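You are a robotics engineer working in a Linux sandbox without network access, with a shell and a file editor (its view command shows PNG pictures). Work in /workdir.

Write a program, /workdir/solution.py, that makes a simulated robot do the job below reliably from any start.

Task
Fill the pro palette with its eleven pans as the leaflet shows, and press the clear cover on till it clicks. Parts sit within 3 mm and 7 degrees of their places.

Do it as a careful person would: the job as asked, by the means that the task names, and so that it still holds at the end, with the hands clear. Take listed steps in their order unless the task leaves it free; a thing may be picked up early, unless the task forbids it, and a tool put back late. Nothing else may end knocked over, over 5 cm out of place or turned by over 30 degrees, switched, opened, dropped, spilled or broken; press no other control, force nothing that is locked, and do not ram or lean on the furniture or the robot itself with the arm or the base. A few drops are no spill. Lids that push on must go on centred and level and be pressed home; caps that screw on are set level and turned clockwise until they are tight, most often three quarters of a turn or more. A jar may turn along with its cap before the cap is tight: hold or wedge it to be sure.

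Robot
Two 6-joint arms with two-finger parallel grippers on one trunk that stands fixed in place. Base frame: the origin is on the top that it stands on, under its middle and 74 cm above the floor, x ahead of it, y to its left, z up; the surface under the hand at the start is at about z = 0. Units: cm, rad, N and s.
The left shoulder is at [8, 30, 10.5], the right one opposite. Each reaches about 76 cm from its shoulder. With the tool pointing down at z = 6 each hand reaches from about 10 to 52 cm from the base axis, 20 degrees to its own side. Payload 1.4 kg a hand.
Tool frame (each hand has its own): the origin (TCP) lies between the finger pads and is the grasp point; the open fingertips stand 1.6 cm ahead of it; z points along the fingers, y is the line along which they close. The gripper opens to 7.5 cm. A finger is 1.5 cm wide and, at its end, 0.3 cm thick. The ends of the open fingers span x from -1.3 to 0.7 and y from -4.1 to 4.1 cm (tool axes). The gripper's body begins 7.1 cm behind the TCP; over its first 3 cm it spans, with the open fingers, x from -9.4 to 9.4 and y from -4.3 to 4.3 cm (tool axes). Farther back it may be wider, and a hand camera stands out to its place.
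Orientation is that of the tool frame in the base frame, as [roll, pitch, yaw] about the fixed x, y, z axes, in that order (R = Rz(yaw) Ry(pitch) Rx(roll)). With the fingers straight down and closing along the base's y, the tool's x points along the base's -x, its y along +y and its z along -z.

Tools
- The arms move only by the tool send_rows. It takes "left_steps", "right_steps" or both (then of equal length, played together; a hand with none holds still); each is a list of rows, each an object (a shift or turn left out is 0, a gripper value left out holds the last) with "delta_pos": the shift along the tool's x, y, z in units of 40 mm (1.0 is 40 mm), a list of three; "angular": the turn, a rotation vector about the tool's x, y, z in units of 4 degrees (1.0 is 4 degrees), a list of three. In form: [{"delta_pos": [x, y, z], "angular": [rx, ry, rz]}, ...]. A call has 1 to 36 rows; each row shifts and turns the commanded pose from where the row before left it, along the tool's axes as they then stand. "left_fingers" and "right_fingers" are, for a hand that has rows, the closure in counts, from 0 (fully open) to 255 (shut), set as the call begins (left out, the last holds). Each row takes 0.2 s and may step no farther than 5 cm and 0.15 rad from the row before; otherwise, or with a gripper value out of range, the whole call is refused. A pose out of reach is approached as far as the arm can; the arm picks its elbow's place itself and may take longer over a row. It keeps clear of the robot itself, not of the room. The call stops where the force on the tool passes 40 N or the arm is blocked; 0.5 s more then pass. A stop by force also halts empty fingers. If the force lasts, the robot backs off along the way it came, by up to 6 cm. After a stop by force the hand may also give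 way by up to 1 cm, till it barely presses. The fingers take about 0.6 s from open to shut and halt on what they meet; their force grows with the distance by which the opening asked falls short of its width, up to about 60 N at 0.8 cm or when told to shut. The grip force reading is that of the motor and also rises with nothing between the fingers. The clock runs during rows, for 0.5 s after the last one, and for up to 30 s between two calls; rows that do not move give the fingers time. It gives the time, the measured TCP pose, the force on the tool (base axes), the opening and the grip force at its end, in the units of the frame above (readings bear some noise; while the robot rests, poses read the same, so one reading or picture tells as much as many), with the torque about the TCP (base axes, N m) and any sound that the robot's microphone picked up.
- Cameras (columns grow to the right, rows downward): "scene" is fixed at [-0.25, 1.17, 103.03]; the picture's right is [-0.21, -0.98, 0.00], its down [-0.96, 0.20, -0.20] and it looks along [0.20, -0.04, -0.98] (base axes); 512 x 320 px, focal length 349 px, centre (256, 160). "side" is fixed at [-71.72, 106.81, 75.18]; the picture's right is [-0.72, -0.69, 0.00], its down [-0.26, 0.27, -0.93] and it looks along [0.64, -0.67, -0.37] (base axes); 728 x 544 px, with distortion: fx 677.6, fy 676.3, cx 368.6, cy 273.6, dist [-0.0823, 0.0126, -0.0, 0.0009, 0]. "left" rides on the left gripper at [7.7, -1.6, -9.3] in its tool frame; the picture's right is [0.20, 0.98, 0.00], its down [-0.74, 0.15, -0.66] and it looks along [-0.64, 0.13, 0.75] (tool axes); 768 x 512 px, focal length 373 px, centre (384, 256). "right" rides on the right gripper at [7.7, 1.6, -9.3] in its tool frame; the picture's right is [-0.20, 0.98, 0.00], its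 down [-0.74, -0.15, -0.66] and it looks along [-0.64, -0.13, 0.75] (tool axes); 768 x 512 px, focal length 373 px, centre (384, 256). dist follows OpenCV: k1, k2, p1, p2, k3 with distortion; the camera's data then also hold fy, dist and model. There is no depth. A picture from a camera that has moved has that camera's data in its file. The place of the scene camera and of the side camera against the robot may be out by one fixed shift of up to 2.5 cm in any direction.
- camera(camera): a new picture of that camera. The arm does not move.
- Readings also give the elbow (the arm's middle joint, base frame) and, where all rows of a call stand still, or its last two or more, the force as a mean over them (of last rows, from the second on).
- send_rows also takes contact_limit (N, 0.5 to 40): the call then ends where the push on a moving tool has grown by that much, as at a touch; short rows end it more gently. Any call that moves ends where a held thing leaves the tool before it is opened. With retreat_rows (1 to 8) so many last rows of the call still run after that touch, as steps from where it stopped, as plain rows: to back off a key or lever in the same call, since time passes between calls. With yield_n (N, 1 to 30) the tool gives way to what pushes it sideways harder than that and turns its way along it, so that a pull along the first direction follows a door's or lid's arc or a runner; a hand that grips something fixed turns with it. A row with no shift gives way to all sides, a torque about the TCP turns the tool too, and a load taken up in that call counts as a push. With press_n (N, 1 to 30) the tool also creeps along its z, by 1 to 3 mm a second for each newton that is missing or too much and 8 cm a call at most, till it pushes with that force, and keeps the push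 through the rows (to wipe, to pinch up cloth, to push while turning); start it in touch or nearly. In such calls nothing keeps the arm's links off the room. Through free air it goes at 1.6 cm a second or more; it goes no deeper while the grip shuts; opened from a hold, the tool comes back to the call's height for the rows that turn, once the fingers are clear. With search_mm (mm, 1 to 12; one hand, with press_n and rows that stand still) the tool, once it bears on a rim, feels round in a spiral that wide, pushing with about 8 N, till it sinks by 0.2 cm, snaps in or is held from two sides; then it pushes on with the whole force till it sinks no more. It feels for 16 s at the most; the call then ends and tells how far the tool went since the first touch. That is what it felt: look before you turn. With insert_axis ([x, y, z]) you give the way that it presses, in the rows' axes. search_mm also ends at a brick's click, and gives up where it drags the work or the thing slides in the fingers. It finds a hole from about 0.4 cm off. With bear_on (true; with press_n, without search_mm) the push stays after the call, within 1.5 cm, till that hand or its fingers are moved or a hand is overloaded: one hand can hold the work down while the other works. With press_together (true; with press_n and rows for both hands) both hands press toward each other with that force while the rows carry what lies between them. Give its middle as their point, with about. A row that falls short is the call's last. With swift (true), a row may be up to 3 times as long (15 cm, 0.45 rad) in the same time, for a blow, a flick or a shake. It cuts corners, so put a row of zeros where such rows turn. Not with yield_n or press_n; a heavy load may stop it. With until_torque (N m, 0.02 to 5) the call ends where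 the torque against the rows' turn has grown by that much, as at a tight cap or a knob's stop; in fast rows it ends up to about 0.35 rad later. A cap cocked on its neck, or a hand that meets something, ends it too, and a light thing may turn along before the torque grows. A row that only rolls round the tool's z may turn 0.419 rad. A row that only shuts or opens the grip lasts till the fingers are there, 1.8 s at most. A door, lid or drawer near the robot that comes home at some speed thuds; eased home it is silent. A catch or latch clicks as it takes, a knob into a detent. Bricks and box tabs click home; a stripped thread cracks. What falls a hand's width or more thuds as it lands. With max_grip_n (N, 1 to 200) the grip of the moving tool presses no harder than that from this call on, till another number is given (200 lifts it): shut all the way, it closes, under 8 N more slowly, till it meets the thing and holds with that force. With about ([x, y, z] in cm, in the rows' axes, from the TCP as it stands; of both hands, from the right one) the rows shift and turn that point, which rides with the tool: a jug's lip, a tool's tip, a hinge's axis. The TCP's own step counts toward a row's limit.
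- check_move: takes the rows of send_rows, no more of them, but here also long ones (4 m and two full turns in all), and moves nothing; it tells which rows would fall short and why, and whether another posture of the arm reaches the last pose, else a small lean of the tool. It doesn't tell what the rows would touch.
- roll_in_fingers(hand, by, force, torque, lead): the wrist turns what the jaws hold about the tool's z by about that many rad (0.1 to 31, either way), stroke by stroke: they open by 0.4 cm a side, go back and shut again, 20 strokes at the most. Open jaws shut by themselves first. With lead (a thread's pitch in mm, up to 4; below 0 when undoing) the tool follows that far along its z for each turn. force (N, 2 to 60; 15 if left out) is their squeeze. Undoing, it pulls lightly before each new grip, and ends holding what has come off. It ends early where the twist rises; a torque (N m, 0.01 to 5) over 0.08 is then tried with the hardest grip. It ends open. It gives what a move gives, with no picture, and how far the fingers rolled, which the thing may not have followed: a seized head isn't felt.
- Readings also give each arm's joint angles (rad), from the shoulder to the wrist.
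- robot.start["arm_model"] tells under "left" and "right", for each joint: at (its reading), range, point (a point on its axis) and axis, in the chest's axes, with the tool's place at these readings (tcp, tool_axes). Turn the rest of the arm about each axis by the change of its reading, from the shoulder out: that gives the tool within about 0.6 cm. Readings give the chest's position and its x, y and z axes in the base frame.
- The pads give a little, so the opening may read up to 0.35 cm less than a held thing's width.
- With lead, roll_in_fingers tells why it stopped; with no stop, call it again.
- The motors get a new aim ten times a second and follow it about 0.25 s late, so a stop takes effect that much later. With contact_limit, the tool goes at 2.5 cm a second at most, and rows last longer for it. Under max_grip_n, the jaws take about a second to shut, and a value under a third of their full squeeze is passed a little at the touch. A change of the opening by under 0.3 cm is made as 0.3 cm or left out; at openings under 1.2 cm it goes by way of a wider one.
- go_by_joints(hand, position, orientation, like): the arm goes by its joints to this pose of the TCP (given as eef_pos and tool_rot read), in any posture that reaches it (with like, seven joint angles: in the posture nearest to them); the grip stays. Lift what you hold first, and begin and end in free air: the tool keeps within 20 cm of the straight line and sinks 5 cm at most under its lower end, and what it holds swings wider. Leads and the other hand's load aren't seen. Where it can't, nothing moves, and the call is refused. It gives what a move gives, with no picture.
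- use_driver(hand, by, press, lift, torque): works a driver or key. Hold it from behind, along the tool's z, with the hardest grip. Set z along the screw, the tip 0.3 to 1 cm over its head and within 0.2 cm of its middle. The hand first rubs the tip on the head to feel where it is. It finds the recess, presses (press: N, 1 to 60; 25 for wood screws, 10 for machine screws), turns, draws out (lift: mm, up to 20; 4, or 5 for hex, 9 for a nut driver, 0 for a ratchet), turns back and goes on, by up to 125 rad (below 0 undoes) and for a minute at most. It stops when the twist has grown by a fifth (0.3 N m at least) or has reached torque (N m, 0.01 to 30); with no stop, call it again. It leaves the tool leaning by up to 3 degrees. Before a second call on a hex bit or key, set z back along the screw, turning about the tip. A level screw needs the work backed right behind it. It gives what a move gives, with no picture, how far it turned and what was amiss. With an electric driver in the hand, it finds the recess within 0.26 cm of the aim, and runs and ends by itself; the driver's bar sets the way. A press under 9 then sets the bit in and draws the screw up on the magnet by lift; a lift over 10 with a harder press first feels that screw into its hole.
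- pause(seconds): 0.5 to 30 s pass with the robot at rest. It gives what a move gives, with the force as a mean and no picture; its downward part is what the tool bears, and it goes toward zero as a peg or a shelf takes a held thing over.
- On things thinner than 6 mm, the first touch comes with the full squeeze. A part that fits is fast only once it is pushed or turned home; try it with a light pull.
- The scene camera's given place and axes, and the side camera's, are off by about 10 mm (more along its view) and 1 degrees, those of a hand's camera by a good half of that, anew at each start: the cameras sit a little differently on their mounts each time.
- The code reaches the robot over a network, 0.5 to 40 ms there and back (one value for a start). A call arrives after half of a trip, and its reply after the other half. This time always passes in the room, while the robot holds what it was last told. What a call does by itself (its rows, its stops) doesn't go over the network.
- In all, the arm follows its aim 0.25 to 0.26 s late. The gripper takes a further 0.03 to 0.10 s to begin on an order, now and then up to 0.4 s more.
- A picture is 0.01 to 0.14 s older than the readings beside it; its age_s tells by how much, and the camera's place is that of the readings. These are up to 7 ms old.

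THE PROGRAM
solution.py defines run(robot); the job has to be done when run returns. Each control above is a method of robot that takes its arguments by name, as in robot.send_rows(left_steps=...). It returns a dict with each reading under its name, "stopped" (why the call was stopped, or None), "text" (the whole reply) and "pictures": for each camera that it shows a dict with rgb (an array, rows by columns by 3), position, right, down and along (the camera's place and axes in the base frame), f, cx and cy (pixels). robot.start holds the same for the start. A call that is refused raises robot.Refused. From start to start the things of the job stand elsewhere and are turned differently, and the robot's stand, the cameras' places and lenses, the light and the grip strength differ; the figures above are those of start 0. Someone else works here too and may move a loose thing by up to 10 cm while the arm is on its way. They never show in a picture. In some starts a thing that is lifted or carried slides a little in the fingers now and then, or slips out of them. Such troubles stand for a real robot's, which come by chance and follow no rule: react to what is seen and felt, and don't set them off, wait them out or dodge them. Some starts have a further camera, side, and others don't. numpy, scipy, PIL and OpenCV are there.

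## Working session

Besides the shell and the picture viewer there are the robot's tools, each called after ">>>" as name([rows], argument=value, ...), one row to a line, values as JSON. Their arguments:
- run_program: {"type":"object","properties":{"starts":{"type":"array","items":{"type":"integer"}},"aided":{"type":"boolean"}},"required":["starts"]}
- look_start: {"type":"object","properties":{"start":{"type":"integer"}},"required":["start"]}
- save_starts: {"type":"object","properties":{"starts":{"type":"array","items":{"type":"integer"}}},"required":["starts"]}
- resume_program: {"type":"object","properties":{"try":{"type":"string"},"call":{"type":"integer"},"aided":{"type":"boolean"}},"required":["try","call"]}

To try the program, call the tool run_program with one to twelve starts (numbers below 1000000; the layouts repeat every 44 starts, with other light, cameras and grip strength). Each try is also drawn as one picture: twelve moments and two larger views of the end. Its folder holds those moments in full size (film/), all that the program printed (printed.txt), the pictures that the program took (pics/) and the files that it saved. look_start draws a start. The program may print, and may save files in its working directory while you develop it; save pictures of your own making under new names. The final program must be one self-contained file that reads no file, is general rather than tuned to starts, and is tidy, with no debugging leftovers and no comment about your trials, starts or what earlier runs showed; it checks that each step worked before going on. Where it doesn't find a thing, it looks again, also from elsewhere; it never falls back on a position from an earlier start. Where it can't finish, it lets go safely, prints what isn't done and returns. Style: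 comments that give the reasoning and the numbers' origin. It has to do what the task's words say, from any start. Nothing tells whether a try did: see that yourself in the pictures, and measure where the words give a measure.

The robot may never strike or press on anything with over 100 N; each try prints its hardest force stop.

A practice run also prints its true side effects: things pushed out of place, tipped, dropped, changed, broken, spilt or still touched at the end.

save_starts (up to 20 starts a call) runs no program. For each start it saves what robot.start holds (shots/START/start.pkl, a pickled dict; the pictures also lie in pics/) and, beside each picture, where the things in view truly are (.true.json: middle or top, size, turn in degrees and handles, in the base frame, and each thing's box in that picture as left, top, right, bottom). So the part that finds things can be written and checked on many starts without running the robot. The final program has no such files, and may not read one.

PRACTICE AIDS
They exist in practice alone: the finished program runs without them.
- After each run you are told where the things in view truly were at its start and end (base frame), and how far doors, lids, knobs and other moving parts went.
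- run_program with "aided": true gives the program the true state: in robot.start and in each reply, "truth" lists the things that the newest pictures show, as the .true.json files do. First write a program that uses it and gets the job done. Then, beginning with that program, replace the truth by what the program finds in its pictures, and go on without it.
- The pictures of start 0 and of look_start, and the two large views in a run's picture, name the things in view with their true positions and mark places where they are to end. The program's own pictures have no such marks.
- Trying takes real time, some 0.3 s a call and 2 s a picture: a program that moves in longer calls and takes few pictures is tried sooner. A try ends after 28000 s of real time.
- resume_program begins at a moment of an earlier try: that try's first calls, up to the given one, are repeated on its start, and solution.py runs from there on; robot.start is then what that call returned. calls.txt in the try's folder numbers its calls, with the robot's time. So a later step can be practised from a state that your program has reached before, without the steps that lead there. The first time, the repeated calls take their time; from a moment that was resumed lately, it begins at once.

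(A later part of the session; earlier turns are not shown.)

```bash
        if not grip.width - 0.5 < arm.gap < grip.width + 0.25:
            raise Setback(f"the fingers missed the {part.name}")
        arm.held, arm.hold = part, hold
        self.rise(arm)
        return arm, direct

    # ------------------------------------------------------------ putting down

    def release(self, arm):
        part, width = arm.held, arm.gap + 0.13  # the pads give that much
        part.note(arm.tool @ arm.hold, np.inf)
        arm.held = arm.hold = None
        arm.stay(4, gap=min(width + 2 * (1.0 if part.is_cover else RELEASE), FULL_GAP))
        self.rise(arm)

    def free_spots(self, part):
        """Places near the palette where the part would lie flat with room round it, the handiest first."""
        palette, size = self.calibration.palette, np.hypot(*part.half) if not part.is_round else part.half[0]
        local = np.c_[grid(span(30, 1.5), span(36, 1.5)), np.zeros(41 * 49)]
        to_edge = np.abs(np.abs(local[:, :2] - [BOARD_MIDDLE, 0]) - BOARD_HALF)
        inside = np.abs(local[:, :2] - [BOARD_MIDDLE, 0]) - BOARD_HALF
        spots = apply(level(palette), local)
        spots[:, 2] = np.where(inside.max(1) < 0, BOARD_TOP, 0) + part.height
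        blocks = self.scene.tall_blocks() + self.scene.part_blocks(part) + self.scene.ground_blocks()[2:]
        room = np.minimum(distances(spots - [0, 0, 0.5], blocks).min(1) - 1, np.abs(inside.max(1))) - size
        radii = radii_to(spots)
        return spots[room > 1], room[room > 1]

    def put_down(self, arm):
        """Lays the held part where the arm nearest to the palette can take it with its fingers straight down."""
        part, seat = arm.held, self.scene.seat_of(arm.held)
        near = min(self.arms, key=lambda arm: radius_of(arm.hand, seat))
        for _ in range(3):
            spots, room = self.free_spots(part)
            reach = lambda arm: np.linalg.norm(spots[:, :2] - shoulder(arm.hand)[:2], axis=1)
            cost = (2 * (np.maximum(np.abs(reach(near) - 30) - 6, 0) / 6) ** 2 + (np.maximum(reach(arm) - 38, 0) / 6) ** 2
                    + np.linalg.norm(spots - seat[:3, 3], axis=1) / 20 + np.maximum(3 - room, 0))
            for spot in spots[np.argsort(cost)[:60]]:
                poses = [frame(rz(yaw), spot) for yaw in np.arange(12) * np.pi / 6]
                pose = min(poses, key=lambda pose: strain(arm, pose @ inv(arm.hold)))
                T = pose @ inv(arm.hold)
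                if self.effort(arm, T, arm.gap + 2 * RELEASE + 0.6, part, self.lifted(arm, T, arm.hold, part)) < np.inf:
                    break
            else:
                raise Setback(f"there is no room to put the {part.name} down")
            self.travel(arm, self.lifted(arm, T, arm.hold, part))
            self.scene.see_parts(self.look(arm), self.loose_parts())
            if (np.linalg.norm(self.free_spots(part)[0] - spot, axis=1) < 1.2).any():
                break
        arm.line(shift(z=0.8) @ pose @ inv(arm.hold), 1.0)
        arm.line(shift(z=-0.25) @ pose @ inv(arm.hold), 0.3, free=False)  # a little past it, to be sure of the touch
        self.release(arm)
        part.note(pose, 1.0)

    # ------------------------------------------------------------ seating

    def seat(self, arm):
        """Lowers the held part into its seat. Returns False if this hold doesn't allow it."""
        part, scene = arm.held, self.scene
        effort, turn = self.best_seating(arm, part, arm.hold, arm.gap + 0.13)
        if effort == np.inf:
            return False
        aim = lambda height: scene.seat_of(part) @ shift(z=height) @ frame(rz(turn)) @ inv(arm.hold)
        misfit = lambda: scene.misfit(part, arm.tool @ arm.hold)
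        self.travel(arm, self.lifted(arm, aim(0), arm.hold, part))
        self.look(arm)
        if self.effort(arm, aim(0.25), arm.gap + 2 * RELEASE, part, aim(3)) == np.inf:
            return False
        for _ in range(4):
            arm.line(aim(SEAT_DEPTH + 1.0), 0.8)
            arm.line(aim(SEAT_DEPTH + 0.35), 0.3)
            if not self.look(arm).shows_palette:
                raise Setback("the palette doesn't show under the hand")
            for _ in range(4):
                arm.line(aim(SEAT_DEPTH + 0.25), 0.3)
                if misfit()[0] < 0.05 and misfit()[3] < 0.7 * DEG:
                    break
            arm.clicked = False
            arm.line(aim(-0.15), 0.2, free=False)
            self.calibration.loosen_palette(0.03)
            self.look(arm)
            if misfit()[1] > 0.35 and misfit()[0] < 0.22:  # on the rim, but near: feel for the well
                arm.stay(4, press_n=10, search_mm=3, insert_axis=(-arm.hold[:3, 2]).tolist())
                self.calibration.loosen_palette(0.08)
                self.look(arm)
            if misfit()[1] < 0.35 and misfit()[0] < 0.25:
                if not part.is_cover or self.press_home(arm):
                    self.release(arm)
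                    return True
        raise Setback(f"the {part.name} didn't go into its seat")

    def press_home(self, arm):
        """Presses the cover ever harder till it clicks; catches take up to about 25 N."""
        for force in (15, 22, 30, 30):
            if arm.clicked:
                break
            arm.stay(8, press_n=force, insert_axis=(-arm.hold[:3, 2]).tolist())
        arm.resync()
        return arm.clicked

    # ------------------------------------------------------------ one part, and all of them

    def recover(self, part):
        """After a setback: nothing in the fingers, and the hands up."""
        for arm in self.arms:
            try:
                if arm.held is not None and arm.gap > 1:
                    self.rise(arm)
                    self.put_down(arm)
            except Setback as why:
                print("Setback:", why)
            if arm.held is not None:
                part.note(level(arm.tool @ arm.hold), np.inf)
                arm.held = arm.hold = None
            if arm.tool[2, 3] < TRAVEL_HEIGHT + TIP - 0.5:
                arm.stay(4, gap=min(arm.gap + 1, FULL_GAP))
                self.rise(arm)

    def install(self, part):
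        for _ in range(8):
            self.attempt = None
            try:
                arm, direct = self.pick(part)
                if direct and self.seat(arm):
                    view = self.look(arm)
                    part.seated = self.scene.is_home(view, part)
                    if part.seated:
                        return
                    self.scene.see_parts(view, [part])
                    raise Setback(f"the {part.name} doesn't sit right")
                self.put_down(arm)
            except Setback as why:
                print("Setback:", why)
                if self.attempt is not None:
                    self.tried.append(self.attempt)
                self.recover(part)

    def inspect(self):
        """Looks the palette over once more; a pan that two views show out of its seat is done again."""
        doubtful = np.array([pan.seated for pan in self.scene.pans])
        used = []
        for _ in range(3):
            if doubtful.any():
                view = self.look_from_best(lambda arm, T, camera, mask: doubtful @ self.palette_sight(camera, mask)
                                           * (1 - np.linalg.norm((camera - self.calibration.palette)[:3, 3]) / 60)
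                                           * all(np.linalg.norm((camera - earlier)[:3, 3]) > 5 for earlier in used))
                if view is not None:
                    used.append(view.camera)
                    doubtful &= [not self.scene.is_home(view, pan) for pan in self.scene.pans]
        for pan in itertools.compress(self.scene.pans, doubtful):
            pan.seated, pan.doubt = False, np.inf

    def do(self):
        self.get_bearings()
        for _ in range(3):
            for pan in self.scene.pans:
                if not pan.seated:
                    self.install(pan)
            self.inspect()
            if all(pan.seated for pan in self.scene.pans):
                self.install(self.scene.cover)
                return


def run(robot):
    job = Job(robot)
    try:
        job.do()
    except Setback as why:
        print("Giving up:", why)
    for arm in job.arms:
        job.park(arm)
    missing = [part.name for part in job.scene.parts if not part.seated]
    print("Not in place: " + ", ".join(missing) if missing else "The palette is filled and its cover has clicked on.")
EOF
cd /workdir && python - <<'EOF'
s=open('src/h_job.py').read()
s=s.replace("        radii = radii_to(spots)\n","").replace("        to_edge = np.abs(np.abs(local[:, :2] - [BOARD_MIDDLE, 0]) - BOARD_HALF)\n","")
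open('src/h_job.py','w').write(s)
EOF
cat > dev/dbg.py <<'EOF'
# ---- development wrapper
import pickle,time,os,json
np.set_printoptions(precision=2,suppress=True,linewidth=170)
LOG=[];TRUTH={};NC=[0];T0=time.process_time()
def P_(*a): print(f'[{NC[0]}]',*a)
class Spy:
    def __init__(s,r): s.r=r;s.start=r.start;s.Refused=r.Refused;s.tr(r.start)
    def tr(s,r):
        for t in r.get('truth',[]) or []: TRUTH[t['name']]=t
    def __getattr__(s,n):
        f=getattr(s.r,n)
        def g(**k):
            r=f(**k);NC[0]+=1;s.tr(r)
            x=[l for l in r['text'].split('\n') if not l.startswith(('left_','right_','chest','clock','left joints','right joints','elbow','picture'))]
            if n!='camera' and (r['stopped'] or 'heard' in r['text'] or 'reach' in r['text'] or 'press_n' in k): P_('   ',n,{a:b for a,b in k.items() if 'steps' not in a and 'axis' not in a},r['stopped'],' | '.join(x)[:330])
            return r
        return g
def _wrap(cls,name,after):
    f=getattr(cls,name)
    def g(s,*a,**k):
        r=f(s,*a,**k);after(s,r,*a,**k);return r
    setattr(cls,name,g)
def _look(s,arm,afresh=False,_f=Job.look):
    before=arm.tool;LAST.clear();n=len(LOG)
    try: v=_f(s,arm,afresh)
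    finally:
        LOG[-1].update(hold=arm.hold,held=arm.held and arm.held.name,cal=pickle.dumps(s.calibration.__dict__ if len(LOG)<30 else {k:v for k,v in s.calibration.__dict__.items() if k!='P'}),seated=[p.seated for p in s.scene.pans],truth=dict(TRUTH),leaflet=s.scene.leaflet)
        pickle.dump(LOG[-1],open('log.pkl','ab'))
    d=to_vector(inv(before)@arm.tool);m=''
    if arm.held is not None:
        a,z,t,y=s.scene.misfit(arm.held,arm.tool@arm.hold);m=f'held {LAST.get("hold","")} aside {a:.2f} up {z:.2f} tilt {t/DEG:.1f} turn {y/DEG:.1f}'
    P_(f'look {n} {arm.hand[0]}',arm.tool[:3,3].round(1),LAST.get('pal',''),f'corr {np.linalg.norm(d[:3]):.2f} {np.linalg.norm(d[3:])/DEG:.1f}' if v.shows_palette else '-',m)
    return v
LAST={}
Job.look=_look
_wrap(View,'__init__',lambda s,r,arm,rgb:LOG.append(dict(hand=arm.hand,q=arm.q,slack=arm.slack,gap=arm.gap,png=cv2.imencode('.png',np.asarray(rgb))[1],call=NC[0])))
_wrap(Calibration,'surprise',lambda s,r,h,q,sl,fit:LAST.update(pal=f'pal {fit.match:.2f}/{fit.seen} s{r:.1f}'))
def _hold(s,arm,view,_f=Job.see_hold):
    h=arm.hold;_f(s,arm,view);d=to_vector(inv(h)@arm.hold);LAST['hold']=f'd {np.linalg.norm(d[:3]):.2f} {np.linalg.norm(d[3:])/DEG:.1f} depth {TIP-arm.hold[2,3]:.2f}'
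Job.see_hold=_hold
_wrap(Job,'choose_grip',lambda s,r,p:P_(f'grip {p.name} at',p.pose[:3,3].round(1),f'tilt {tilt_of(p.pose)/DEG:.0f}',r[0].hand,f'pitch {r[1].pitch/DEG:.0f} gap {r[1].gap:.1f} cost {r[1].cost:.1f}','direct' if r[2] else 'relay',f'cpu {time.process_time()-T0:.0f}'))
def _home(s,view,part,_f=Scene.is_home,_m=Scene.misfit):
    got=[]
    Scene.misfit=lambda s,p,T:(got.append(_m(s,p,T)),got[-1])[1]
    r=_f(s,view,part);Scene.misfit=_m;a,z,t,y=got[-1];P_(f'   home {part.name} {r} {a:.2f} {z:.2f} {t/DEG:.1f} {y/DEG:.1f}');return r
Scene.is_home=_home
def _bear(s,r):
    tr=TRUTH;P_('palette',to_vector(s.calibration.palette)[[0,1,5]],tr.get('pro palette',{}).get('centre'),'leaflet',s.scene.leaflet is not None and to_vector(s.scene.leaflet)[[0,1,5]],tr.get('palette leaflet',{}).get('centre'),tr.get('palette leaflet',{}).get('yaw'),f'cpu {time.process_time()-T0:.0f}')
    o=[]
    for p in s.scene.parts:
        t=tr.get('palette cover' if p.is_cover else p.name)
        o.append(p.name[:4]+(' NONE' if p.pose is None else ' ?' if not t else f' {np.linalg.norm(p.pose[:2,3]-t["centre"][:2]):.1f}'+(f' t{tilt_of(p.pose)/DEG:.0f}/{t["tilt"]:.0f}' if t["tilt"] or tilt_of(p.pose)>.03 else '')))
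    P_('; '.join(o))
    if STOP_AFTER_SURVEY: raise Setback('survey only')
_wrap(Job,'get_bearings',_bear)
def _line(s,T,*a,_f=Arm.line,**k):
    _f(s,T,*a,**k)
    if VERBOSE: d=(s.tool-T)[:3,3]*10;P_('      line miss mm',d.round(1),(to_vector(inv(T)@s.tool)[3:]/DEG).round(1),'' if k.get('free',True) else 'contact')
Arm.line=_line
_run=run
def run(robot):
    _run(Spy(robot));print(f'cpu {time.process_time()-T0:.0f} pictures {len(LOG)}')
STOP_AFTER_SURVEY=False;VERBOSE=False
EOF
cd dev && (cat dbg.py; echo "VERBOSE=True") > e.py && python build.py e.py && cat > t10.py <<'EOF'
# offline planning test on true layouts
from build import src
from common import *
import types,time,sys
exec(src());np.set_printoptions(precision=2,suppress=True,linewidth=170)
def setup(s):
    d=load(s);tr=truth(s);rob=types.SimpleNamespace(start=d);j=Job(rob)
    for h in SIDE: j.calibration.mounts[h]=nominal_mount(h)
    pal=tr['pro palette']['centre'] if 'pro palette' in tr else [26.6,19.5,0]
    j.calibration.place_palette(shift(*pal))
    lf=tr.get('palette leaflet',dict(yaw=-90,centre=[59,19.5,0]));j.scene.leaflet=frame(rz((lf['yaw']+90)*DEG),lf['centre'][:2]+[0])@shift(-9.9)
    for p in j.scene.parts:
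        t=tr.get('palette cover' if p.is_cover else p.name)
        if t: p.note(frame(rz((t['yaw']+90)*DEG),np.array(t['centre'])+[0,0,.3 if p.is_cover else .7]),.5)
    for a in j.arms: a.q=inverse(a.hand,j.rest_pose(a));j.parked.add(a)
    return j
if __name__=='__main__':
  n=nr=0
  for s in range(int(sys.argv[1]),int(sys.argv[2])):
    j=setup(s);o=[];t=time.time()
    for p in j.scene.parts:
        if p.pose is None: o.append('?');p.seated=True;continue
        try:
            a,g,d=j.choose_grip(p);n+=1;nr+=not d;o.append(f"{a.hand[0]}{g.pitch/DEG:.0f}{'' if d else 'R'}{'n' if g.gap-g.width<1 else ''}{'s' if g.gap-g.width<.6 else ''}")
        except Setback as e: o.append(f'FAIL {p.name} {p.pose[:3,3]}')
        p.seated=True
    print(s,j.calibration.palette[:2,3],' '.join(o),'%.1f'%(time.time()-t))
  print(n,nr)
EOF
python t10.py 0 44
```

```text
1737 lines
0 [ 26.6 -20.5] r0 r0 r0 r0 r0 r0 r0 l29R l8 r0 r0 r0 3.7
1 [ 26.6 -10.5] r0 r0 l0 l8R r0 r0 l0 l0 l0 l0R l8 r0 3.8
2 [ 26.6 -15.5] r0 l0R l8 l0R r0 r0 r0 l8 r0 r0 r0 r0 4.4
3 [ 26.6 -20.5] r0 r0 r0 r0 r0 l0R l0R r0 r0 r0 r0 r0 4.5
4 [ 26.6 -15.5] r0 r0 r0 r-8 r0 l0R r-15n r0 l0 r15 r0 r0 5.2
5 [ 26.6 -10.5] r0 l29R r0 r-8 r8 r0 r0 l0 l0 l0R l8 r0 4.0
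6 [ 21.6 -15.5] r0 l0R r0 r-8 r0 l8 l8 r0 r0 r0 r0 r0 5.0
7 [ 26.6 -20.5] r0 r0 l0R r8 r8 r-8 l0R l15R r0 r0 r0 r0 3.5
8 [ 26.6 -20.5] r0 l0R r0 r0 r0 r0 l0R r0 r0 r0 r8 r0 4.1
9 [21.6 -5.5] r0 r0 l0 r8 r0 l0 l0 l0 l0 l0 l0 r0 4.9
10 [ 26.6 -10.5] r0 r0 l0 r0 r0 l0 l0 l0 l0 l0R l8 r0 3.8
11 [ 26.6 -20.5] r0 l8R r0 r0 r0 r15 l0R r0 r0 r0 r0 r0 3.8
12 [ 26.6 -20.5] r0 r-15 r0 l8R r0 r0 r-8 l0R r0 r0 r0 r0 3.4
13 [ 26.6 -20.5] r0 r0 r0 l22R r8 r0 l0R r0 l8 r0 r0 r0 4.1
14 [ 26.6 -15.5] r0 l0R l8 l22R r8 r0 r0 r0 r0 r0 r-8 r0 4.4
15 [ 26.6 -20.5] r0 r0 r0 l0R r0 l15R r0 r0 r0 r0 r0 r0 4.9
16 [ 26.6 -10.5] r0 r8 l0 l0R r0 l0 r0 l0 l0 l0R r0 r0 3.6
17 [ 26.6 -20.5] r0 r0 l0R r0 r0 r8 r0 r0 r0 r8 r0 r0 4.2
18 [ 26.6 -20.5] r0 l22R r0 l0R r-8ns l0R r0 r0 r0 r0 r0 r0 4.4
19 [ 26.6 -10.5] r0 r8 l0 r0 r0 r8 r0 l0 l0 l0R l8 r0 3.3
20 [ 26.6 -20.5] r0 r0 r8 l29R r0 r8 r0 r8 l8 r0 r0 r0 3.9
21 [ 26.6 -20.5] r0n r0 l0R r0 r0 r0 r-8 r0 r0 r0 r0 r0 3.5
22 [ 26.6 -10.5] r0 r0 r0 l0R l0R l0 l0 l0 l0 l0R r0 r0 4.0
23 [ 26.6 -20.5] r0 r0 l0R l36R r0 r0 r0 r8 r0 r0 l0R r0 3.3
24 [ 26.6 -20.5] r0 r0 r0 r0 r0 r0 l0R r0 r0 r8 r-8 r0 3.9
25 [ 26.6 -20.5] r0 l15R l0R r0 r0 r0 r8 r0 r8 r0 r0 r0 3.6
26 [21.6 -5.5] r0 r0 l0 l8 r0 l0 l0 l0 l0 l0 l0 r0 4.6
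27 [26.6 19.5] l0 l0 l0 l0 l8 l0 l0 l8 l0 l8 l0 l0 3.6
28 [ 26.6 -20.5] r0 r0 r0 r15 r0 r0 r8 r0 l8 l0R r0 r0 3.7
29 [ 26.6 -20.5] r0 r0 r8 r8 r0 r0 l0R l0R r0 r-8 r0 r0 3.4
30 [ 21.6 -15.5] r0 r0 r0 l0R r0 r-8 l8 l0 l0 r0 l8R r0 3.7
31 [ 26.6 -20.5] r0 r0 r0 l0R r0 l0R r0 r0 l8 l0R r0 r0 3.4
32 [26.6 -0.5] r8 r0 l0 l0 r0 l0 l0 l0 l0 l0 l0 r0 4.0
33 [ 26.6 -10.5] r0 r15 r0 l0R r0 l0 r0 r0 l0 l0R r0 r0 4.0
34 [ 26.6 -10.5] r0 r0 l0 l29R r0 r0 l0 r0 l0 r0 l8 r0 3.7
35 [ 26.6 -10.5] r0 r0 l0 l0R r0 l8 r0 l0 l0 l0R r0 r0 3.7
36 [ 26.6 -20.5] r0 r0 r0 l0R r0 l8R r0 l0R r0 r0 l0R r0 3.4
37 [ 26.6 -20.5] r0 l0R r-8 r0 r0 r0 r0 r0 l8 r0 r0 r0 4.0
38 [ 21.6 -10.5] r0 l8 l0 r0 r0 l0 l0 l0 l0 l0R r0 r0 3.8
39 [26.6 -0.5] r0 l0 l0 l0 r0 l0 l0 l0 l0 l0 l0 r0 3.9
40 [26.6 -5.5] r0n r8 l0 r0 r0 l0 l0 l0 r0 l8 l0 r0 3.9
41 [ 26.6 -10.5] r0 r0 l0 l0R r0 r0 l0 l0 l36R l15R l8 r0 3.4
42 [ 26.6 -15.5] r0 r0 l8 r0 r0 r0 l0R r0 r0 l8R r0 r0 3.5
43 [ 26.6 -20.5] r0 r0 l0R r0 r0 r0 r0 r0 r-8 r0 r0 r0 4.1
528 70
```

```bash
cd /workdir && wc -l src/* dev/dbg.py
```

```text
  161 src/a_geom.py
  106 src/b_things.py
  177 src/c_vision.py
  222 src/d_arm.py
  243 src/e_find.py
  155 src/f_plan.py
  122 src/g_scene.py
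  484 src/h_job.py
   63 dev/dbg.py
 1733 total
```

>>> run_program(starts=[0], aided=true)

```text
start 0: the program ran to its end; ended at 1724 s after 864 calls; force stops 0; side effects: none; picture: runs/014_start0/film.png
truly, at the start (base frame, cm): face powder pan middle [42.9, -3.7, 1.5], turned 77.0 degrees; contour pan middle [30.9, -3.7, 1.5], turned 144.0 degrees; highlighter pan middle [38.2, -20.9, 1.5], turned -17.0 degrees; red lip pan middle [15.5, 11.1, 0.7], turned -119.0 degrees; pink lip pan middle [44.6, -31.3, 1.5], turned -70.0 degrees; orange lip pan middle [23.5, -0.8, 1.5], turned -67.0 degrees; teal shadow pan middle [36.6, 16.5, 0.7], turned 113.0 degrees; purple shadow pan middle [55.7, 4.2, 0.7], turned -41.0 degrees; green shadow pan middle [21.3, 5.7, 1.5], turned 70.0 degrees; blue shadow pan middle [27.4, 13.9, 0.7], turned 90.0 degrees; yellow shadow pan middle [39.7, -14.9, 1.5], turned 11.0 degrees; palette cover middle [27.7, -45.2, 2.5], turned -136.0 degrees; beige work board middle [31.6, -20.5, 0.7], turned -90.0 degrees; pro palette middle [26.6, -20.5, 1.8], turned -90.0 degrees; palette leaflet middle [59.2, -23.4, 13.3], turned -93.0 degrees; guide ring middle [34.6, 22.8, -32.2], turned -90.0 degrees
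truly, at the end (base frame, cm): face powder pan middle [29.7, -14.3, 2.9], turned 77.0 degrees; contour pan middle [30.8, -20.8, 2.9], turned 91.0 degrees; highlighter pan middle [30.7, -27.1, 2.9], turned -90.0 degrees; red lip pan middle [26.7, -19.6, 2.9], turned 89.0 degrees; pink lip pan middle [26.7, -23.9, 2.9], turned 0.0 degrees; orange lip pan middle [26.7, -28.2, 2.9], turned -90.0 degrees; teal shadow pan middle [22.4, -4.3, 1.5], turned 82.0 degrees; purple shadow pan middle [22.5, -16.8, 2.9], turned -116.0 degrees; green shadow pan middle [22.5, -20.5, 2.9], turned 37.0 degrees; blue shadow pan middle [22.4, -24.4, 2.9], turned 151.0 degrees; yellow shadow pan middle [22.5, -28.2, 2.9], turned 118.0 degrees; palette cover middle [27.7, -45.2, 2.5], turned -136.0 degrees; pro palette middle [26.7, -20.6, 1.8], turned -90.0 degrees; beige work board middle [31.6, -20.5, 0.7], turned -90.0 degrees; palette leaflet middle [59.2, -23.4, 13.3], turned -93.0 degrees
[22.8 -3.8  7.5]  - held d 0.34 3.7 depth 1.07 aside 8.96 up 3.68 tilt 4.2 turn 0.0
[824]       line miss mm [ 0.6  0.9 -0.2] [-0.2 -0.1  0.6] 
[825]       line miss mm [-0.2 -0.3  4.3] [-0.1  0.2  0. ] contact
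[827] grip teal shadow pan at [22.8 -3.9  2.2] tilt 0 right pitch 0 gap 4.4 cost 0.0 direct cpu 94
[829] look 194 r [22.9 -3.8  6.9]  - 
[830]       line miss mm [-2.1 -2.  -2.4] [0.3 0.  0. ] 
[831]       line miss mm [ 0.9  1.4 -0.6] [0.2 0.  0. ] contact
[832]       line miss mm [1.1 1.6 2. ] [-0.5  0.1 -0.1] contact
[836] look 195 r [ 23.2 -12.6   7.8] pal 0.66/131 s0.7 corr 0.03 0.1 held d 0.36 3.7 depth 0.72 aside 0.21 up 3.56 tilt 3.9 turn 0.0
[837]       line miss mm [-0.5 -0.  -2.5] [ 0.2  0.4 -0.2] 
[838]       line miss mm [1.  0.9 1. ] [ 0.  -0.1  0.2] 
[839] look 196 r [ 23.3 -12.6   5.3]  - held d 0.07 1.6 depth 0.78 aside 0.07 up 1.11 tilt 1.5 turn 0.0
Setback: the palette doesn't show under the hand
[842] look 197 r [22.9 -3.7  7.3]  - held d 0.07 1.0 depth 0.84 aside 8.92 up 3.19 tilt 1.0 turn 0.0
[843]       line miss mm [ 0.6 -0.9  0.1] [ 0.3  0.2 -0.1] 
[844]       line miss mm [ 0.3 -1.1  5.5] [-0.2  0.4  0.2] contact
[846] grip teal shadow pan at [22.8 -3.9  2.2] tilt 0 right pitch 0 gap 4.4 cost 0.0 direct cpu 96
[848] look 198 r [22.8 -3.9  6.7]  - 
[849]       line miss mm [ 0.3 -1.2 -1.1] [-0.2 -0.1  0.1] 
[850]       line miss mm [-0.2 -0.3  0.2] [-0.3 -0.1 -0. ] contact
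[854] look 199 r [ 23.1 -12.7   7.5] pal 0.67/129 s3.7 corr 0.07 0.3 held d 0.33 3.9 depth 0.94 aside 0.22 up 3.47 tilt 3.7 turn 0.0
[856] look 200 r [22.8 -3.8  7.2]  - held d 0.06 0.6 depth 0.99 aside 8.87 up 3.25 tilt 0.2 turn 0.0
[857]       line miss mm [ 0.4 -0.5 -1.1] [-0.   0.2  0.1] 
[858]       line miss mm [-1.  -1.1  5.3] [-0.   0.2  0.1] contact
[862] look 201 r [ 37.9 -21.5   8.8] pal 0.71/171 s2.3 corr 0.06 0.2 
[862]    home highlighter pan True 0.01 0.01 0.2 0.0
[862]    home contour pan True 0.02 0.05 0.7 1.0
[862]    home face powder pan True 0.02 -0.04 0.9 0.0
[862]    home orange lip pan True 0.03 -0.01 0.8 0.2
[862]    home pink lip pan True 0.04 -0.00 0.7 0.4
[862]    home red lip pan True 0.06 0.07 1.0 0.1
[862]    home green shadow pan True 0.04 -0.05 1.6 0.0
[862]    home purple shadow pan True 0.07 -0.06 1.8 0.0
[862]    home teal shadow pan False 0.00 0.00 0.0 0.0
[862]    home yellow shadow pan True 0.03 -0.03 1.6 0.0
[862]    home blue shadow pan True 0.02 -0.04 1.5 0.0
Not in place: teal shadow pan, cover
cpu 97 pictures 202
```

```bash
cd /workdir && head -150 runs/014_start0/printed.txt | cut -c1-260
```

```text
[5] look 2 l [14.9 -1.8 14.6] pal 0.95/520 s0.8 corr 0.60 1.9 
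[8] look 3 r [ 38.5 -20.9  13. ] pal 0.87/444 s1.3 corr 0.90 2.7 
[10] look 4 r [ 25.3 -24.6  15.1] pal 0.99/431 s1.2 corr 0.24 0.3 
[12] look 5 r [18.8 -7.4 12.9] pal 0.96/516 s1.9 corr 0.09 0.5 
[14] look 6 r [ 25.9 -30.1  15.1] pal 0.94/516 s1.4 corr 0.06 0.2 
[17] look 7 l [16.7 -8.7 15.3] pal 0.92/485 s1.2 corr 0.39 0.6 
[19] look 8 l [25.5 -4.6 14.7] pal 0.89/517 s3.6 corr 0.42 0.3 
[21] look 9 l [13.   4.8 13.1] pal 0.95/520 s2.7 corr 0.10 0.2 
[24] look 10 r [ 20.1 -44.   14.9]  - 
[24] palette [ 27.37 -20.11   0.01] [26.6, -20.5, 1.8] leaflet [ 49.8  -22.1   -0.03] [59.2, -23.4, 13.3] -93.0 cpu 17
[24] high 0.9; cont 0.9; face 1.1; oran 0.7; pink 1.0; red  0.6; gree 0.8; purp 1.1; teal 0.6; yell 1.0; blue 1.2; cove 0.9
[24] grip highlighter pan at [ 39.  -20.4   2. ] tilt 0 right pitch 0 gap 6.8 cost 0.0 direct cpu 17
[27] look 11 r [ 39.2 -20.5   6.8] pal 0.74/133 s1.0 corr 0.09 0.1 
[27] grip highlighter pan at [ 41.7 -26.3   2.1] tilt 0 right pitch 0 gap 6.8 cost 0.0 direct cpu 17
[29] look 12 r [ 41.8 -26.4   7. ]  - 
[30]       line miss mm [ 0.8 -0.4  1.2] [ 0.2 -0.   0.4] 
[31]       line miss mm [-1.4 -0.5 -0.1] [-0.1 -0.   0.1] contact
[32]       line miss mm [-1.4 -1.1  0.1] [0. 0. 0.] contact
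[36] look 13 r [ 31.5 -26.5   7.6] pal 0.94/211 s0.7 corr 0.02 0.1 held d 0.03 0.3 depth 0.61 aside 0.03 up 3.19 tilt 0.4 turn 0.1
[37]       line miss mm [ 0.4 -0.   0.1] [-0.   0.1  0.1] 
[38]       line miss mm [ 0.1 -0.8  1. ] [ 0.2 -0.   0. ] 
[39] look 14 r [ 31.6 -26.5   5.5] pal 0.93/193 s1.8 corr 0.05 0.1 held d 0.00 0.3 depth 0.61 aside 0.10 up 1.08 tilt 0.4 turn 0.3
[40]       line miss mm [-0.8  0.1 -0.7] [-0.   0.1 -0.1] 
[41]       line miss mm [-0.8  0.1 -0.4] [-0.1  0.1 -0.2] 
[42]       line miss mm [-0.8  0.4 -0.6] [-0.1  0.2 -0.1] 
[43]       line miss mm [-1.  -0.4 -0.5] [-0.   0.2  0.1] 
[44]       line miss mm [-1.6 -0.6  6.3] [0.2 0.1 0.3] contact
[45] look 15 r [ 31.3 -26.5   4.9] pal 0.94/191 s1.6 corr 0.04 0.1 held d 0.00 0.3 depth 0.61 aside 0.17 up 0.52 tilt 0.1 turn 0.2
[46]     send_rows {'press_n': 10, 'search_mm': 3} None the right tool went since the first touch: [0.02, 0.02, -0.01]
[47] look 16 r [ 31.4 -26.6   4.9] pal 0.93/185 s1.6 corr 0.03 0.1 held d 0.00 0.4 depth 0.61 aside 0.18 up 0.50 tilt 1.3 turn 0.1
[49]       line miss mm [ 0.4  0.3 -1.7] [ 0.  -0.2 -0.1] 
[50]       line miss mm [ 0.3 -0.  -1.8] [ 0.1  0.1 -0. ] 
[51] look 17 r [ 31.6 -26.6   5.2] pal 0.91/185 s1.9 corr 0.05 0.1 held d 0.01 0.2 depth 0.61 aside 0.08 up 0.77 tilt 0.2 turn 0.3
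[52]       line miss mm [-0.2 -0.1 -0.9] [0.  0.2 0.1] 
[53]       line miss mm [ 0.  -0.3  1.2] [-0.3  0.1  0.1] contact
[54] look 18 r [ 31.5 -26.6   4.4] pal 0.93/185 s1.5 corr 0.02 0.0 held d 0.02 0.4 depth 0.61 aside 0.07 up -0.03 tilt 0.5 turn 0.1
[57] look 19 r [ 31.6 -26.6   6.8] pal 0.77/235 s2.7 corr 0.07 0.1 
[57]    home highlighter pan True 0.05 -0.03 0.4 0.1
[57] grip contour pan at [31.6 -3.2  1.9] tilt 0 right pitch 0 gap 6.8 cost 0.0 direct cpu 19
[59] look 20 r [31.7 -3.1  7. ]  - 
[60]       line miss mm [ 0.5 -0.6  1.3] [ 0.  -0.3  0.3] 
[61]       line miss mm [ 0.3  0.3 -0.6] [-0.  -0.1 -0. ] contact
[65] look 21 r [ 31.6 -20.5   7.6] pal 0.96/237 s2.7 corr 0.11 0.2 held d 0.03 0.4 depth 0.69 aside 0.18 up 3.27 tilt 0.2 turn 0.0
[66]       line miss mm [-0.3 -0.8 -0.3] [0.1 0.1 0.5] 
[67]       line miss mm [ 0.5 -0.4 -0.2] [0.1 0.1 0. ] 
[68] look 22 r [ 31.6 -20.4   5.2] pal 0.97/227 s1.6 corr 0.02 0.1 held d 0.00 2.3 depth 0.68 aside 0.11 up 0.91 tilt 2.0 turn 1.3
[69]       line miss mm [ 0.   1.  -0.3] [ 0.2 -0.2  0.1] 
[70]       line miss mm [-0.   0.1  0.6] [-0.  -0.3 -0.1] 
[71]       line miss mm [-0.2 -0.5  2.9] [-0.2  0.1  0.2] contact
[72] look 23 r [ 31.5 -20.4   4.5] pal 0.96/224 s1.8 corr 0.05 0.1 held d 0.00 1.3 depth 0.69 aside 0.08 up 0.16 tilt 0.8 turn 0.9
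[75] look 24 r [ 31.5 -20.5   6.9] pal 0.84/268 s1.7 corr 0.06 0.1 
[75]    home contour pan True 0.03 0.05 0.7 0.7
[75] grip face powder pan at [43.7 -2.8  2. ] tilt 0 right pitch 8 gap 6.8 cost 0.2 direct cpu 20
[77] look 25 r [43.3 -2.8  7.2]  - 
[78]       line miss mm [-0.2 -1.8 -1.7] [-0.1  0.4  0.1] 
[79]       line miss mm [ 0.5 -0.5 -1.1] [ 0.1 -0.1  0.1] contact
[80]       line miss mm [0.9 0.4 0.4] [-0.1 -0.2  0.1] contact
[84] look 26 r [ 30.4 -13.8   7.8]  - held d 0.21 1.2 depth 0.34 aside 0.04 up 3.12 tilt 1.1 turn 0.0
[85]       line miss mm [ 0.  -1.1 -0.9] [-0.1  0.1 -0. ] 
[86]       line miss mm [-0.8 -1.  -3.2] [0.2 0.7 0.2] 
[87] look 27 r [ 30.2 -14.    5.3] pal 0.89/122 s1.7 corr 0.06 0.1 held d 0.00 0.1 depth 0.33 aside 0.21 up 0.65 tilt 0.6 turn 0.0
[88]       line miss mm [1.8 3.  2.8] [ 0.  -0.7 -0.2] 
[89]       line miss mm [-0.8  0.1 -2.6] [-0.   0.4 -0.2] 
[90]       line miss mm [-1.1 -0.7 -0.6] [-0.1  0.6 -0.1] 
[91]       line miss mm [ 0.  -0.9  1.6] [ 0.  -0.1  0.2] 
[92]       line miss mm [0.  0.  1.8] [ 0.1 -0.   0.2] contact
[93] look 28 r [ 30.3 -13.9   4.7] pal 0.90/122 s1.4 corr 0.02 0.1 held d 0.02 0.3 depth 0.33 aside 0.03 up 0.03 tilt 0.2 turn 0.0
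[96] look 29 r [ 30.4 -13.8   7.1] pal 0.65/144 s1.3 corr 0.02 0.1 
[96]    home face powder pan True 0.03 -0.01 0.7 0.0
[96] grip orange lip pan at [24.2 -0.4  2.2] tilt 0 right pitch 0 gap 4.4 cost 0.0 direct cpu 21
[98] look 30 r [24.  -0.3  7. ]  - 
[99]       line miss mm [0.3 1.4 1.5] [-0.3 -0.5  0.1] 
[100]       line miss mm [0.6 0.7 0.6] [-0.2 -0.4 -0. ] contact
[104] look 31 r [ 27.8 -27.8   7.7] pal 0.94/248 s1.5 corr 0.03 0.1 held d 0.08 1.7 depth 0.64 aside 0.41 up 3.29 tilt 2.1 turn 0.7
[105]       line miss mm [-1.2 -1.  -2.2] [0.2 0.8 0.2] 
[106]       line miss mm [-0.6 -0.3  0. ] [ 0.1  0.1 -0. ] 
[107] look 32 r [ 27.4 -27.8   5.3] pal 0.91/243 s1.3 corr 0.01 0.1 held d 0.01 0.8 depth 0.65 aside 0.07 up 0.96 tilt 0.5 turn 0.1
[108]       line miss mm [-0.3 -0.9  1.2] [-0.1 -0.2  0.2] 
[109]       line miss mm [ 1.7 -0.  -0.8] [ 0.1 -0.1 -0. ] 
[110]       line miss mm [0.5 0.6 0.6] [-0.2 -0.2 -0.1] 
[111]       line miss mm [0.2 0.1 0.4] [ 0.  -0.   0.1] 
[112]       line miss mm [-1.8 -0.4  6.5] [ 0.1  0.4 -0.1] contact
[113] look 33 r [ 27.3 -27.8   4.9] pal 0.90/244 s1.4 corr 0.01 0.1 held d 0.00 0.2 depth 0.65 aside 0.19 up 0.51 tilt 0.4 turn 0.1
[114]     send_rows {'press_n': 10, 'search_mm': 3} None the right tool went since the first touch: [0.0, 0.01, -0.07]
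[115] look 34 r [ 27.3 -27.8   4.8] pal 0.91/243 s2.0 corr 0.02 0.1 held d 0.01 0.3 depth 0.66 aside 0.25 up 0.43 tilt 2.7 turn 1.2
[117]       line miss mm [2.6 0.5 2.4] [-0.  -0.4 -0.1] 
[118]       line miss mm [-0.9  0.1 -0. ] [-0.1  0.   0.3] 
[119] look 35 r [ 27.4 -27.9   5.3] pal 0.91/244 s4.7 corr 0.08 0.4 held d 0.00 0.2 depth 0.66 aside 0.09 up 0.95 tilt 0.1 turn 0.9
[120]       line miss mm [ 0.3  0.3 -0.1] [-0. -0.  0.] 
[121]       line miss mm [-1.1  0.6  6.6] [-0.   0.2 -0.3] contact
[122] look 36 r [ 27.3 -27.8   4.9] pal 0.91/243 s1.1 corr 0.01 0.0 held d 0.00 1.9 depth 0.65 aside 0.18 up 0.51 tilt 1.6 turn 1.3
[123]     send_rows {'press_n': 10, 'search_mm': 3} None the right tool went since the first touch: [0.03, 0.0, -0.06]
[124] look 37 r [ 27.3 -27.8   4.8] pal 0.91/243 s3.5 corr 0.05 0.2 held d 0.03 0.6 depth 0.65 aside 0.16 up 0.43 tilt 2.1 turn 2.9
[126]       line miss mm [ 0.5 -0.3  0.2] [ 0.  -0.1  0.2] 
[127]       line miss mm [ 0.4 -0.5  1.1] [ 0.1 -0.  -0.1] 
[128] look 38 r [ 27.4 -27.8   5.4] pal 0.91/244 s4.4 corr 0.04 0.3 held d 0.03 0.7 depth 0.68 aside 0.04 up 1.06 tilt 0.5 turn 0.7
[129]       line miss mm [-0.4  0.1  0.4] [ 0.   0.2 -0.2] 
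[130]       line miss mm [0.4 0.4 1. ] [-0.1  0.4  0.1] contact
[131] look 39 r [ 27.4 -27.8   4.3] pal 0.91/236 s1.5 corr 0.03 0.1 held d 0.01 0.6 depth 0.68 aside 0.08 up -0.02 tilt 0.7 turn 0.2
[134] look 40 r [ 27.5 -27.8   6.7] pal 0.81/287 s2.5 corr 0.06 0.1 
[134]    home orange lip pan True 0.06 0.02 0.7 0.1
[134] grip pink lip pan at [ 45.4 -30.7   2.1] tilt 0 right pitch 0 gap 4.4 cost 0.0 direct cpu 23
[136] look 41 r [ 45.3 -30.7   7.1]  - 
[137]       line miss mm [-0.2 -0.2 -0.5] [-0.  -0.   0.1] 
[138]       line miss mm [-0.6 -0.4 -0.5] [-0. -0. -0.] contact
[142] look 42 r [ 27.6 -23.3   7.7] pal 0.93/281 s2.8 corr 0.02 0.3 held d 0.06 0.7 depth 0.75 aside 0.30 up 3.44 tilt 1.1 turn 0.7
[143]       line miss mm [-2.1 -0.  -3.1] [-0.   0.8 -0.2] 
[144]       line miss mm [ 0.2  0.7 -0.2] [0.  0.3 0.6] 
[145] look 43 r [ 27.4 -23.4   5.2] pal 0.89/273 s2.4 corr 0.04 0.2 held d 0.00 0.8 depth 0.75 aside 0.10 up 0.95 tilt 0.7 turn 0.8
[146]       line miss mm [-0.3  0.6  0.1] [ 0.1 -0.2  0. ] 
[147]       line miss mm [-0.2 -0.1  1.2] [ 0.1 -0.1 -0.2] 
[148]       line miss mm [-1.6 -0.2  7.2] [-0.1  0.5  0.1] contact
[149] look 44 r [ 27.2 -23.6   4.8] pal 0.90/276 s2.2 corr 0.04 0.1 held d 0.00 0.0 depth 0.75 aside 0.20 up 0.56 tilt 0.5 turn 0.1
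[150]     send_rows {'press_n': 10, 'search_mm': 3} None the right tool went since the first touch: [0.01, 0.01, -0.04]
[151] look 45 r [ 27.2 -23.6   4.8] pal 0.89/274 s2.3 corr 0.04 0.1 held d 0.01 0.3 depth 0.75 aside 0.23 up 0.54 tilt 2.6 turn 1.2
[153]       line miss mm [ 1.3 -0.3  0.8] [-0.1 -0.4  0.2] 
[154]       line miss mm [-0.8 -0.3 -2.4] [ 0.2  0.4 -0. ] 
[155] look 46 r [ 27.3 -23.6   4.9] pal 0.90/270 s3.0 corr 0.08 0.1 held d 0.00 0.3 depth 0.75 aside 0.13 up 0.69 tilt 0.7 turn 0.2
[156]       line miss mm [ 0.6 -0.3  0.3] [-0.1 -0.3 -0.1] 
[157]       line miss mm [0.1 0.4 0.5] [-0.1 -0.  -0.2] 
[158]       line miss mm [-0.6 -0.  -0.7] [ 0.1  0.1 -0.1] 
[159]       line miss mm [-0.5 -0.  -0.8] [0.1 0.2 0. ] 
[160]       line miss mm [-0.1  0.4  2.1] [ 0.  -0.1 -0.1] contact
[161] look 47 r [ 27.3 -23.5   4.3] pal 0.89/269 s2.0 corr 0.05 0.1 held d 0.00 0.5 depth 0.75 aside 0.03 up 0.03 tilt 0.3 turn 0.3
[164] look 48 r [ 27.4 -23.2   6.8] pal 0.80/327 s4.1 corr 0.11 0.3 
[164]    home pink lip pan True 0.06 0.03 0.6 0.2
[164] grip red lip pan at [15.8 11.6  1.6] tilt 0 right pitch 0 gap 4.4 cost 0.0 direct cpu 24
[166] look 49 r [15.6 11.7  7.2]  - 
[167]       line miss mm [ 1.2 -1.  -1.1] [-0.3  0.2  0.1] 
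[168]       line miss mm [-0.   0.3 -0.8] [ 0.1 -0.   0.1] contact
[172] look 50 r [ 27.6 -19.2   7.6] pal 0.91/289 s1.3 corr 0.05 0.1 held d 0.19 1.3 depth 0.84 aside 0.47 up 3.46 tilt 1.8 turn 0.3
[173]       line miss mm [-2.2 -0.7 -3.4] [ 0.1  0.6 -0. ] 
[174]       line miss mm [ 0.5 -0.3 -0.1] [ 0.2  0.2 -0. ] 
[175] look 51 r [ 27.3 -19.2   5.1] pal 0.89/281 s1.8 corr 0.02 0.1 held d 0.01 1.6 depth 0.86 aside 0.08 up 0.95 tilt 1.1 turn 0.7
[176]       line miss mm [ 1.7  1.1 -0.5] [-0.2 -0.2 -0. ] 
[177]       line miss mm [0.2 0.4 0.3] [-0.1 -0.1 -0. ] 
[178]       line miss mm [-0.2  0.4  2.8] [-0.  -0.   0.1] contact
[179] look 52 r [ 27.2 -19.1   4.3] pal 0.88/280 s1.0 corr 0.03 0.1 held d 0.00 0.3 depth 0.86 aside 0.04 up 0.15 tilt 0.3 turn 0.0
[182] look 53 r [ 27.2 -19.3   6.8] pal 0.83/320 s3.3 corr 0.09 0.2 
[182]    home red lip pan True 0.04 0.12 0.8 0.6
[182] grip green shadow pan at [21.9  6.   2.1] tilt 0 right pitch 0 gap 4.4 cost 0.0 direct cpu 26
[184] look 54 r [21.7  6.   7.1]  - 
[185]       line miss mm [ 0.7 -0.3 -0.3] [-0.   0.3  0.1] 
[186]       line miss mm [ 0.  -0.3  0.8] [-0.1 -0.1 -0. ] contact
[190] look 55 r [ 23.  -20.1   7.7] pal 0.84/279 s1.0 corr 0.03 0.0 held d 0.17 0.4 depth 0.74 aside 0.14 up 3.40 tilt 1.1 turn 0.0
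[191]       line miss mm [-0.4 -0.2 -2.3] [-0.1  0.4 -0. ] 
[192]       line miss mm [ 1.7 -0.2  0.7] [-0.  -0.   0.3] 
[193] look 56 r [ 23.3 -20.2   5.3] pal 0.81/265 s1.6 corr 0.02 0.1 held d 0.01 0.1 depth 0.75 aside 0.17 up 1.03 tilt 0.1 turn 0.0
[194]       line miss mm [ 0.7 -0.1  0.3] [ 0.1 -0.   0.3] 
[195]       line miss mm [ 0.5 -0.7 -0.6] [ 0.1 -0.  -0.4] 
```

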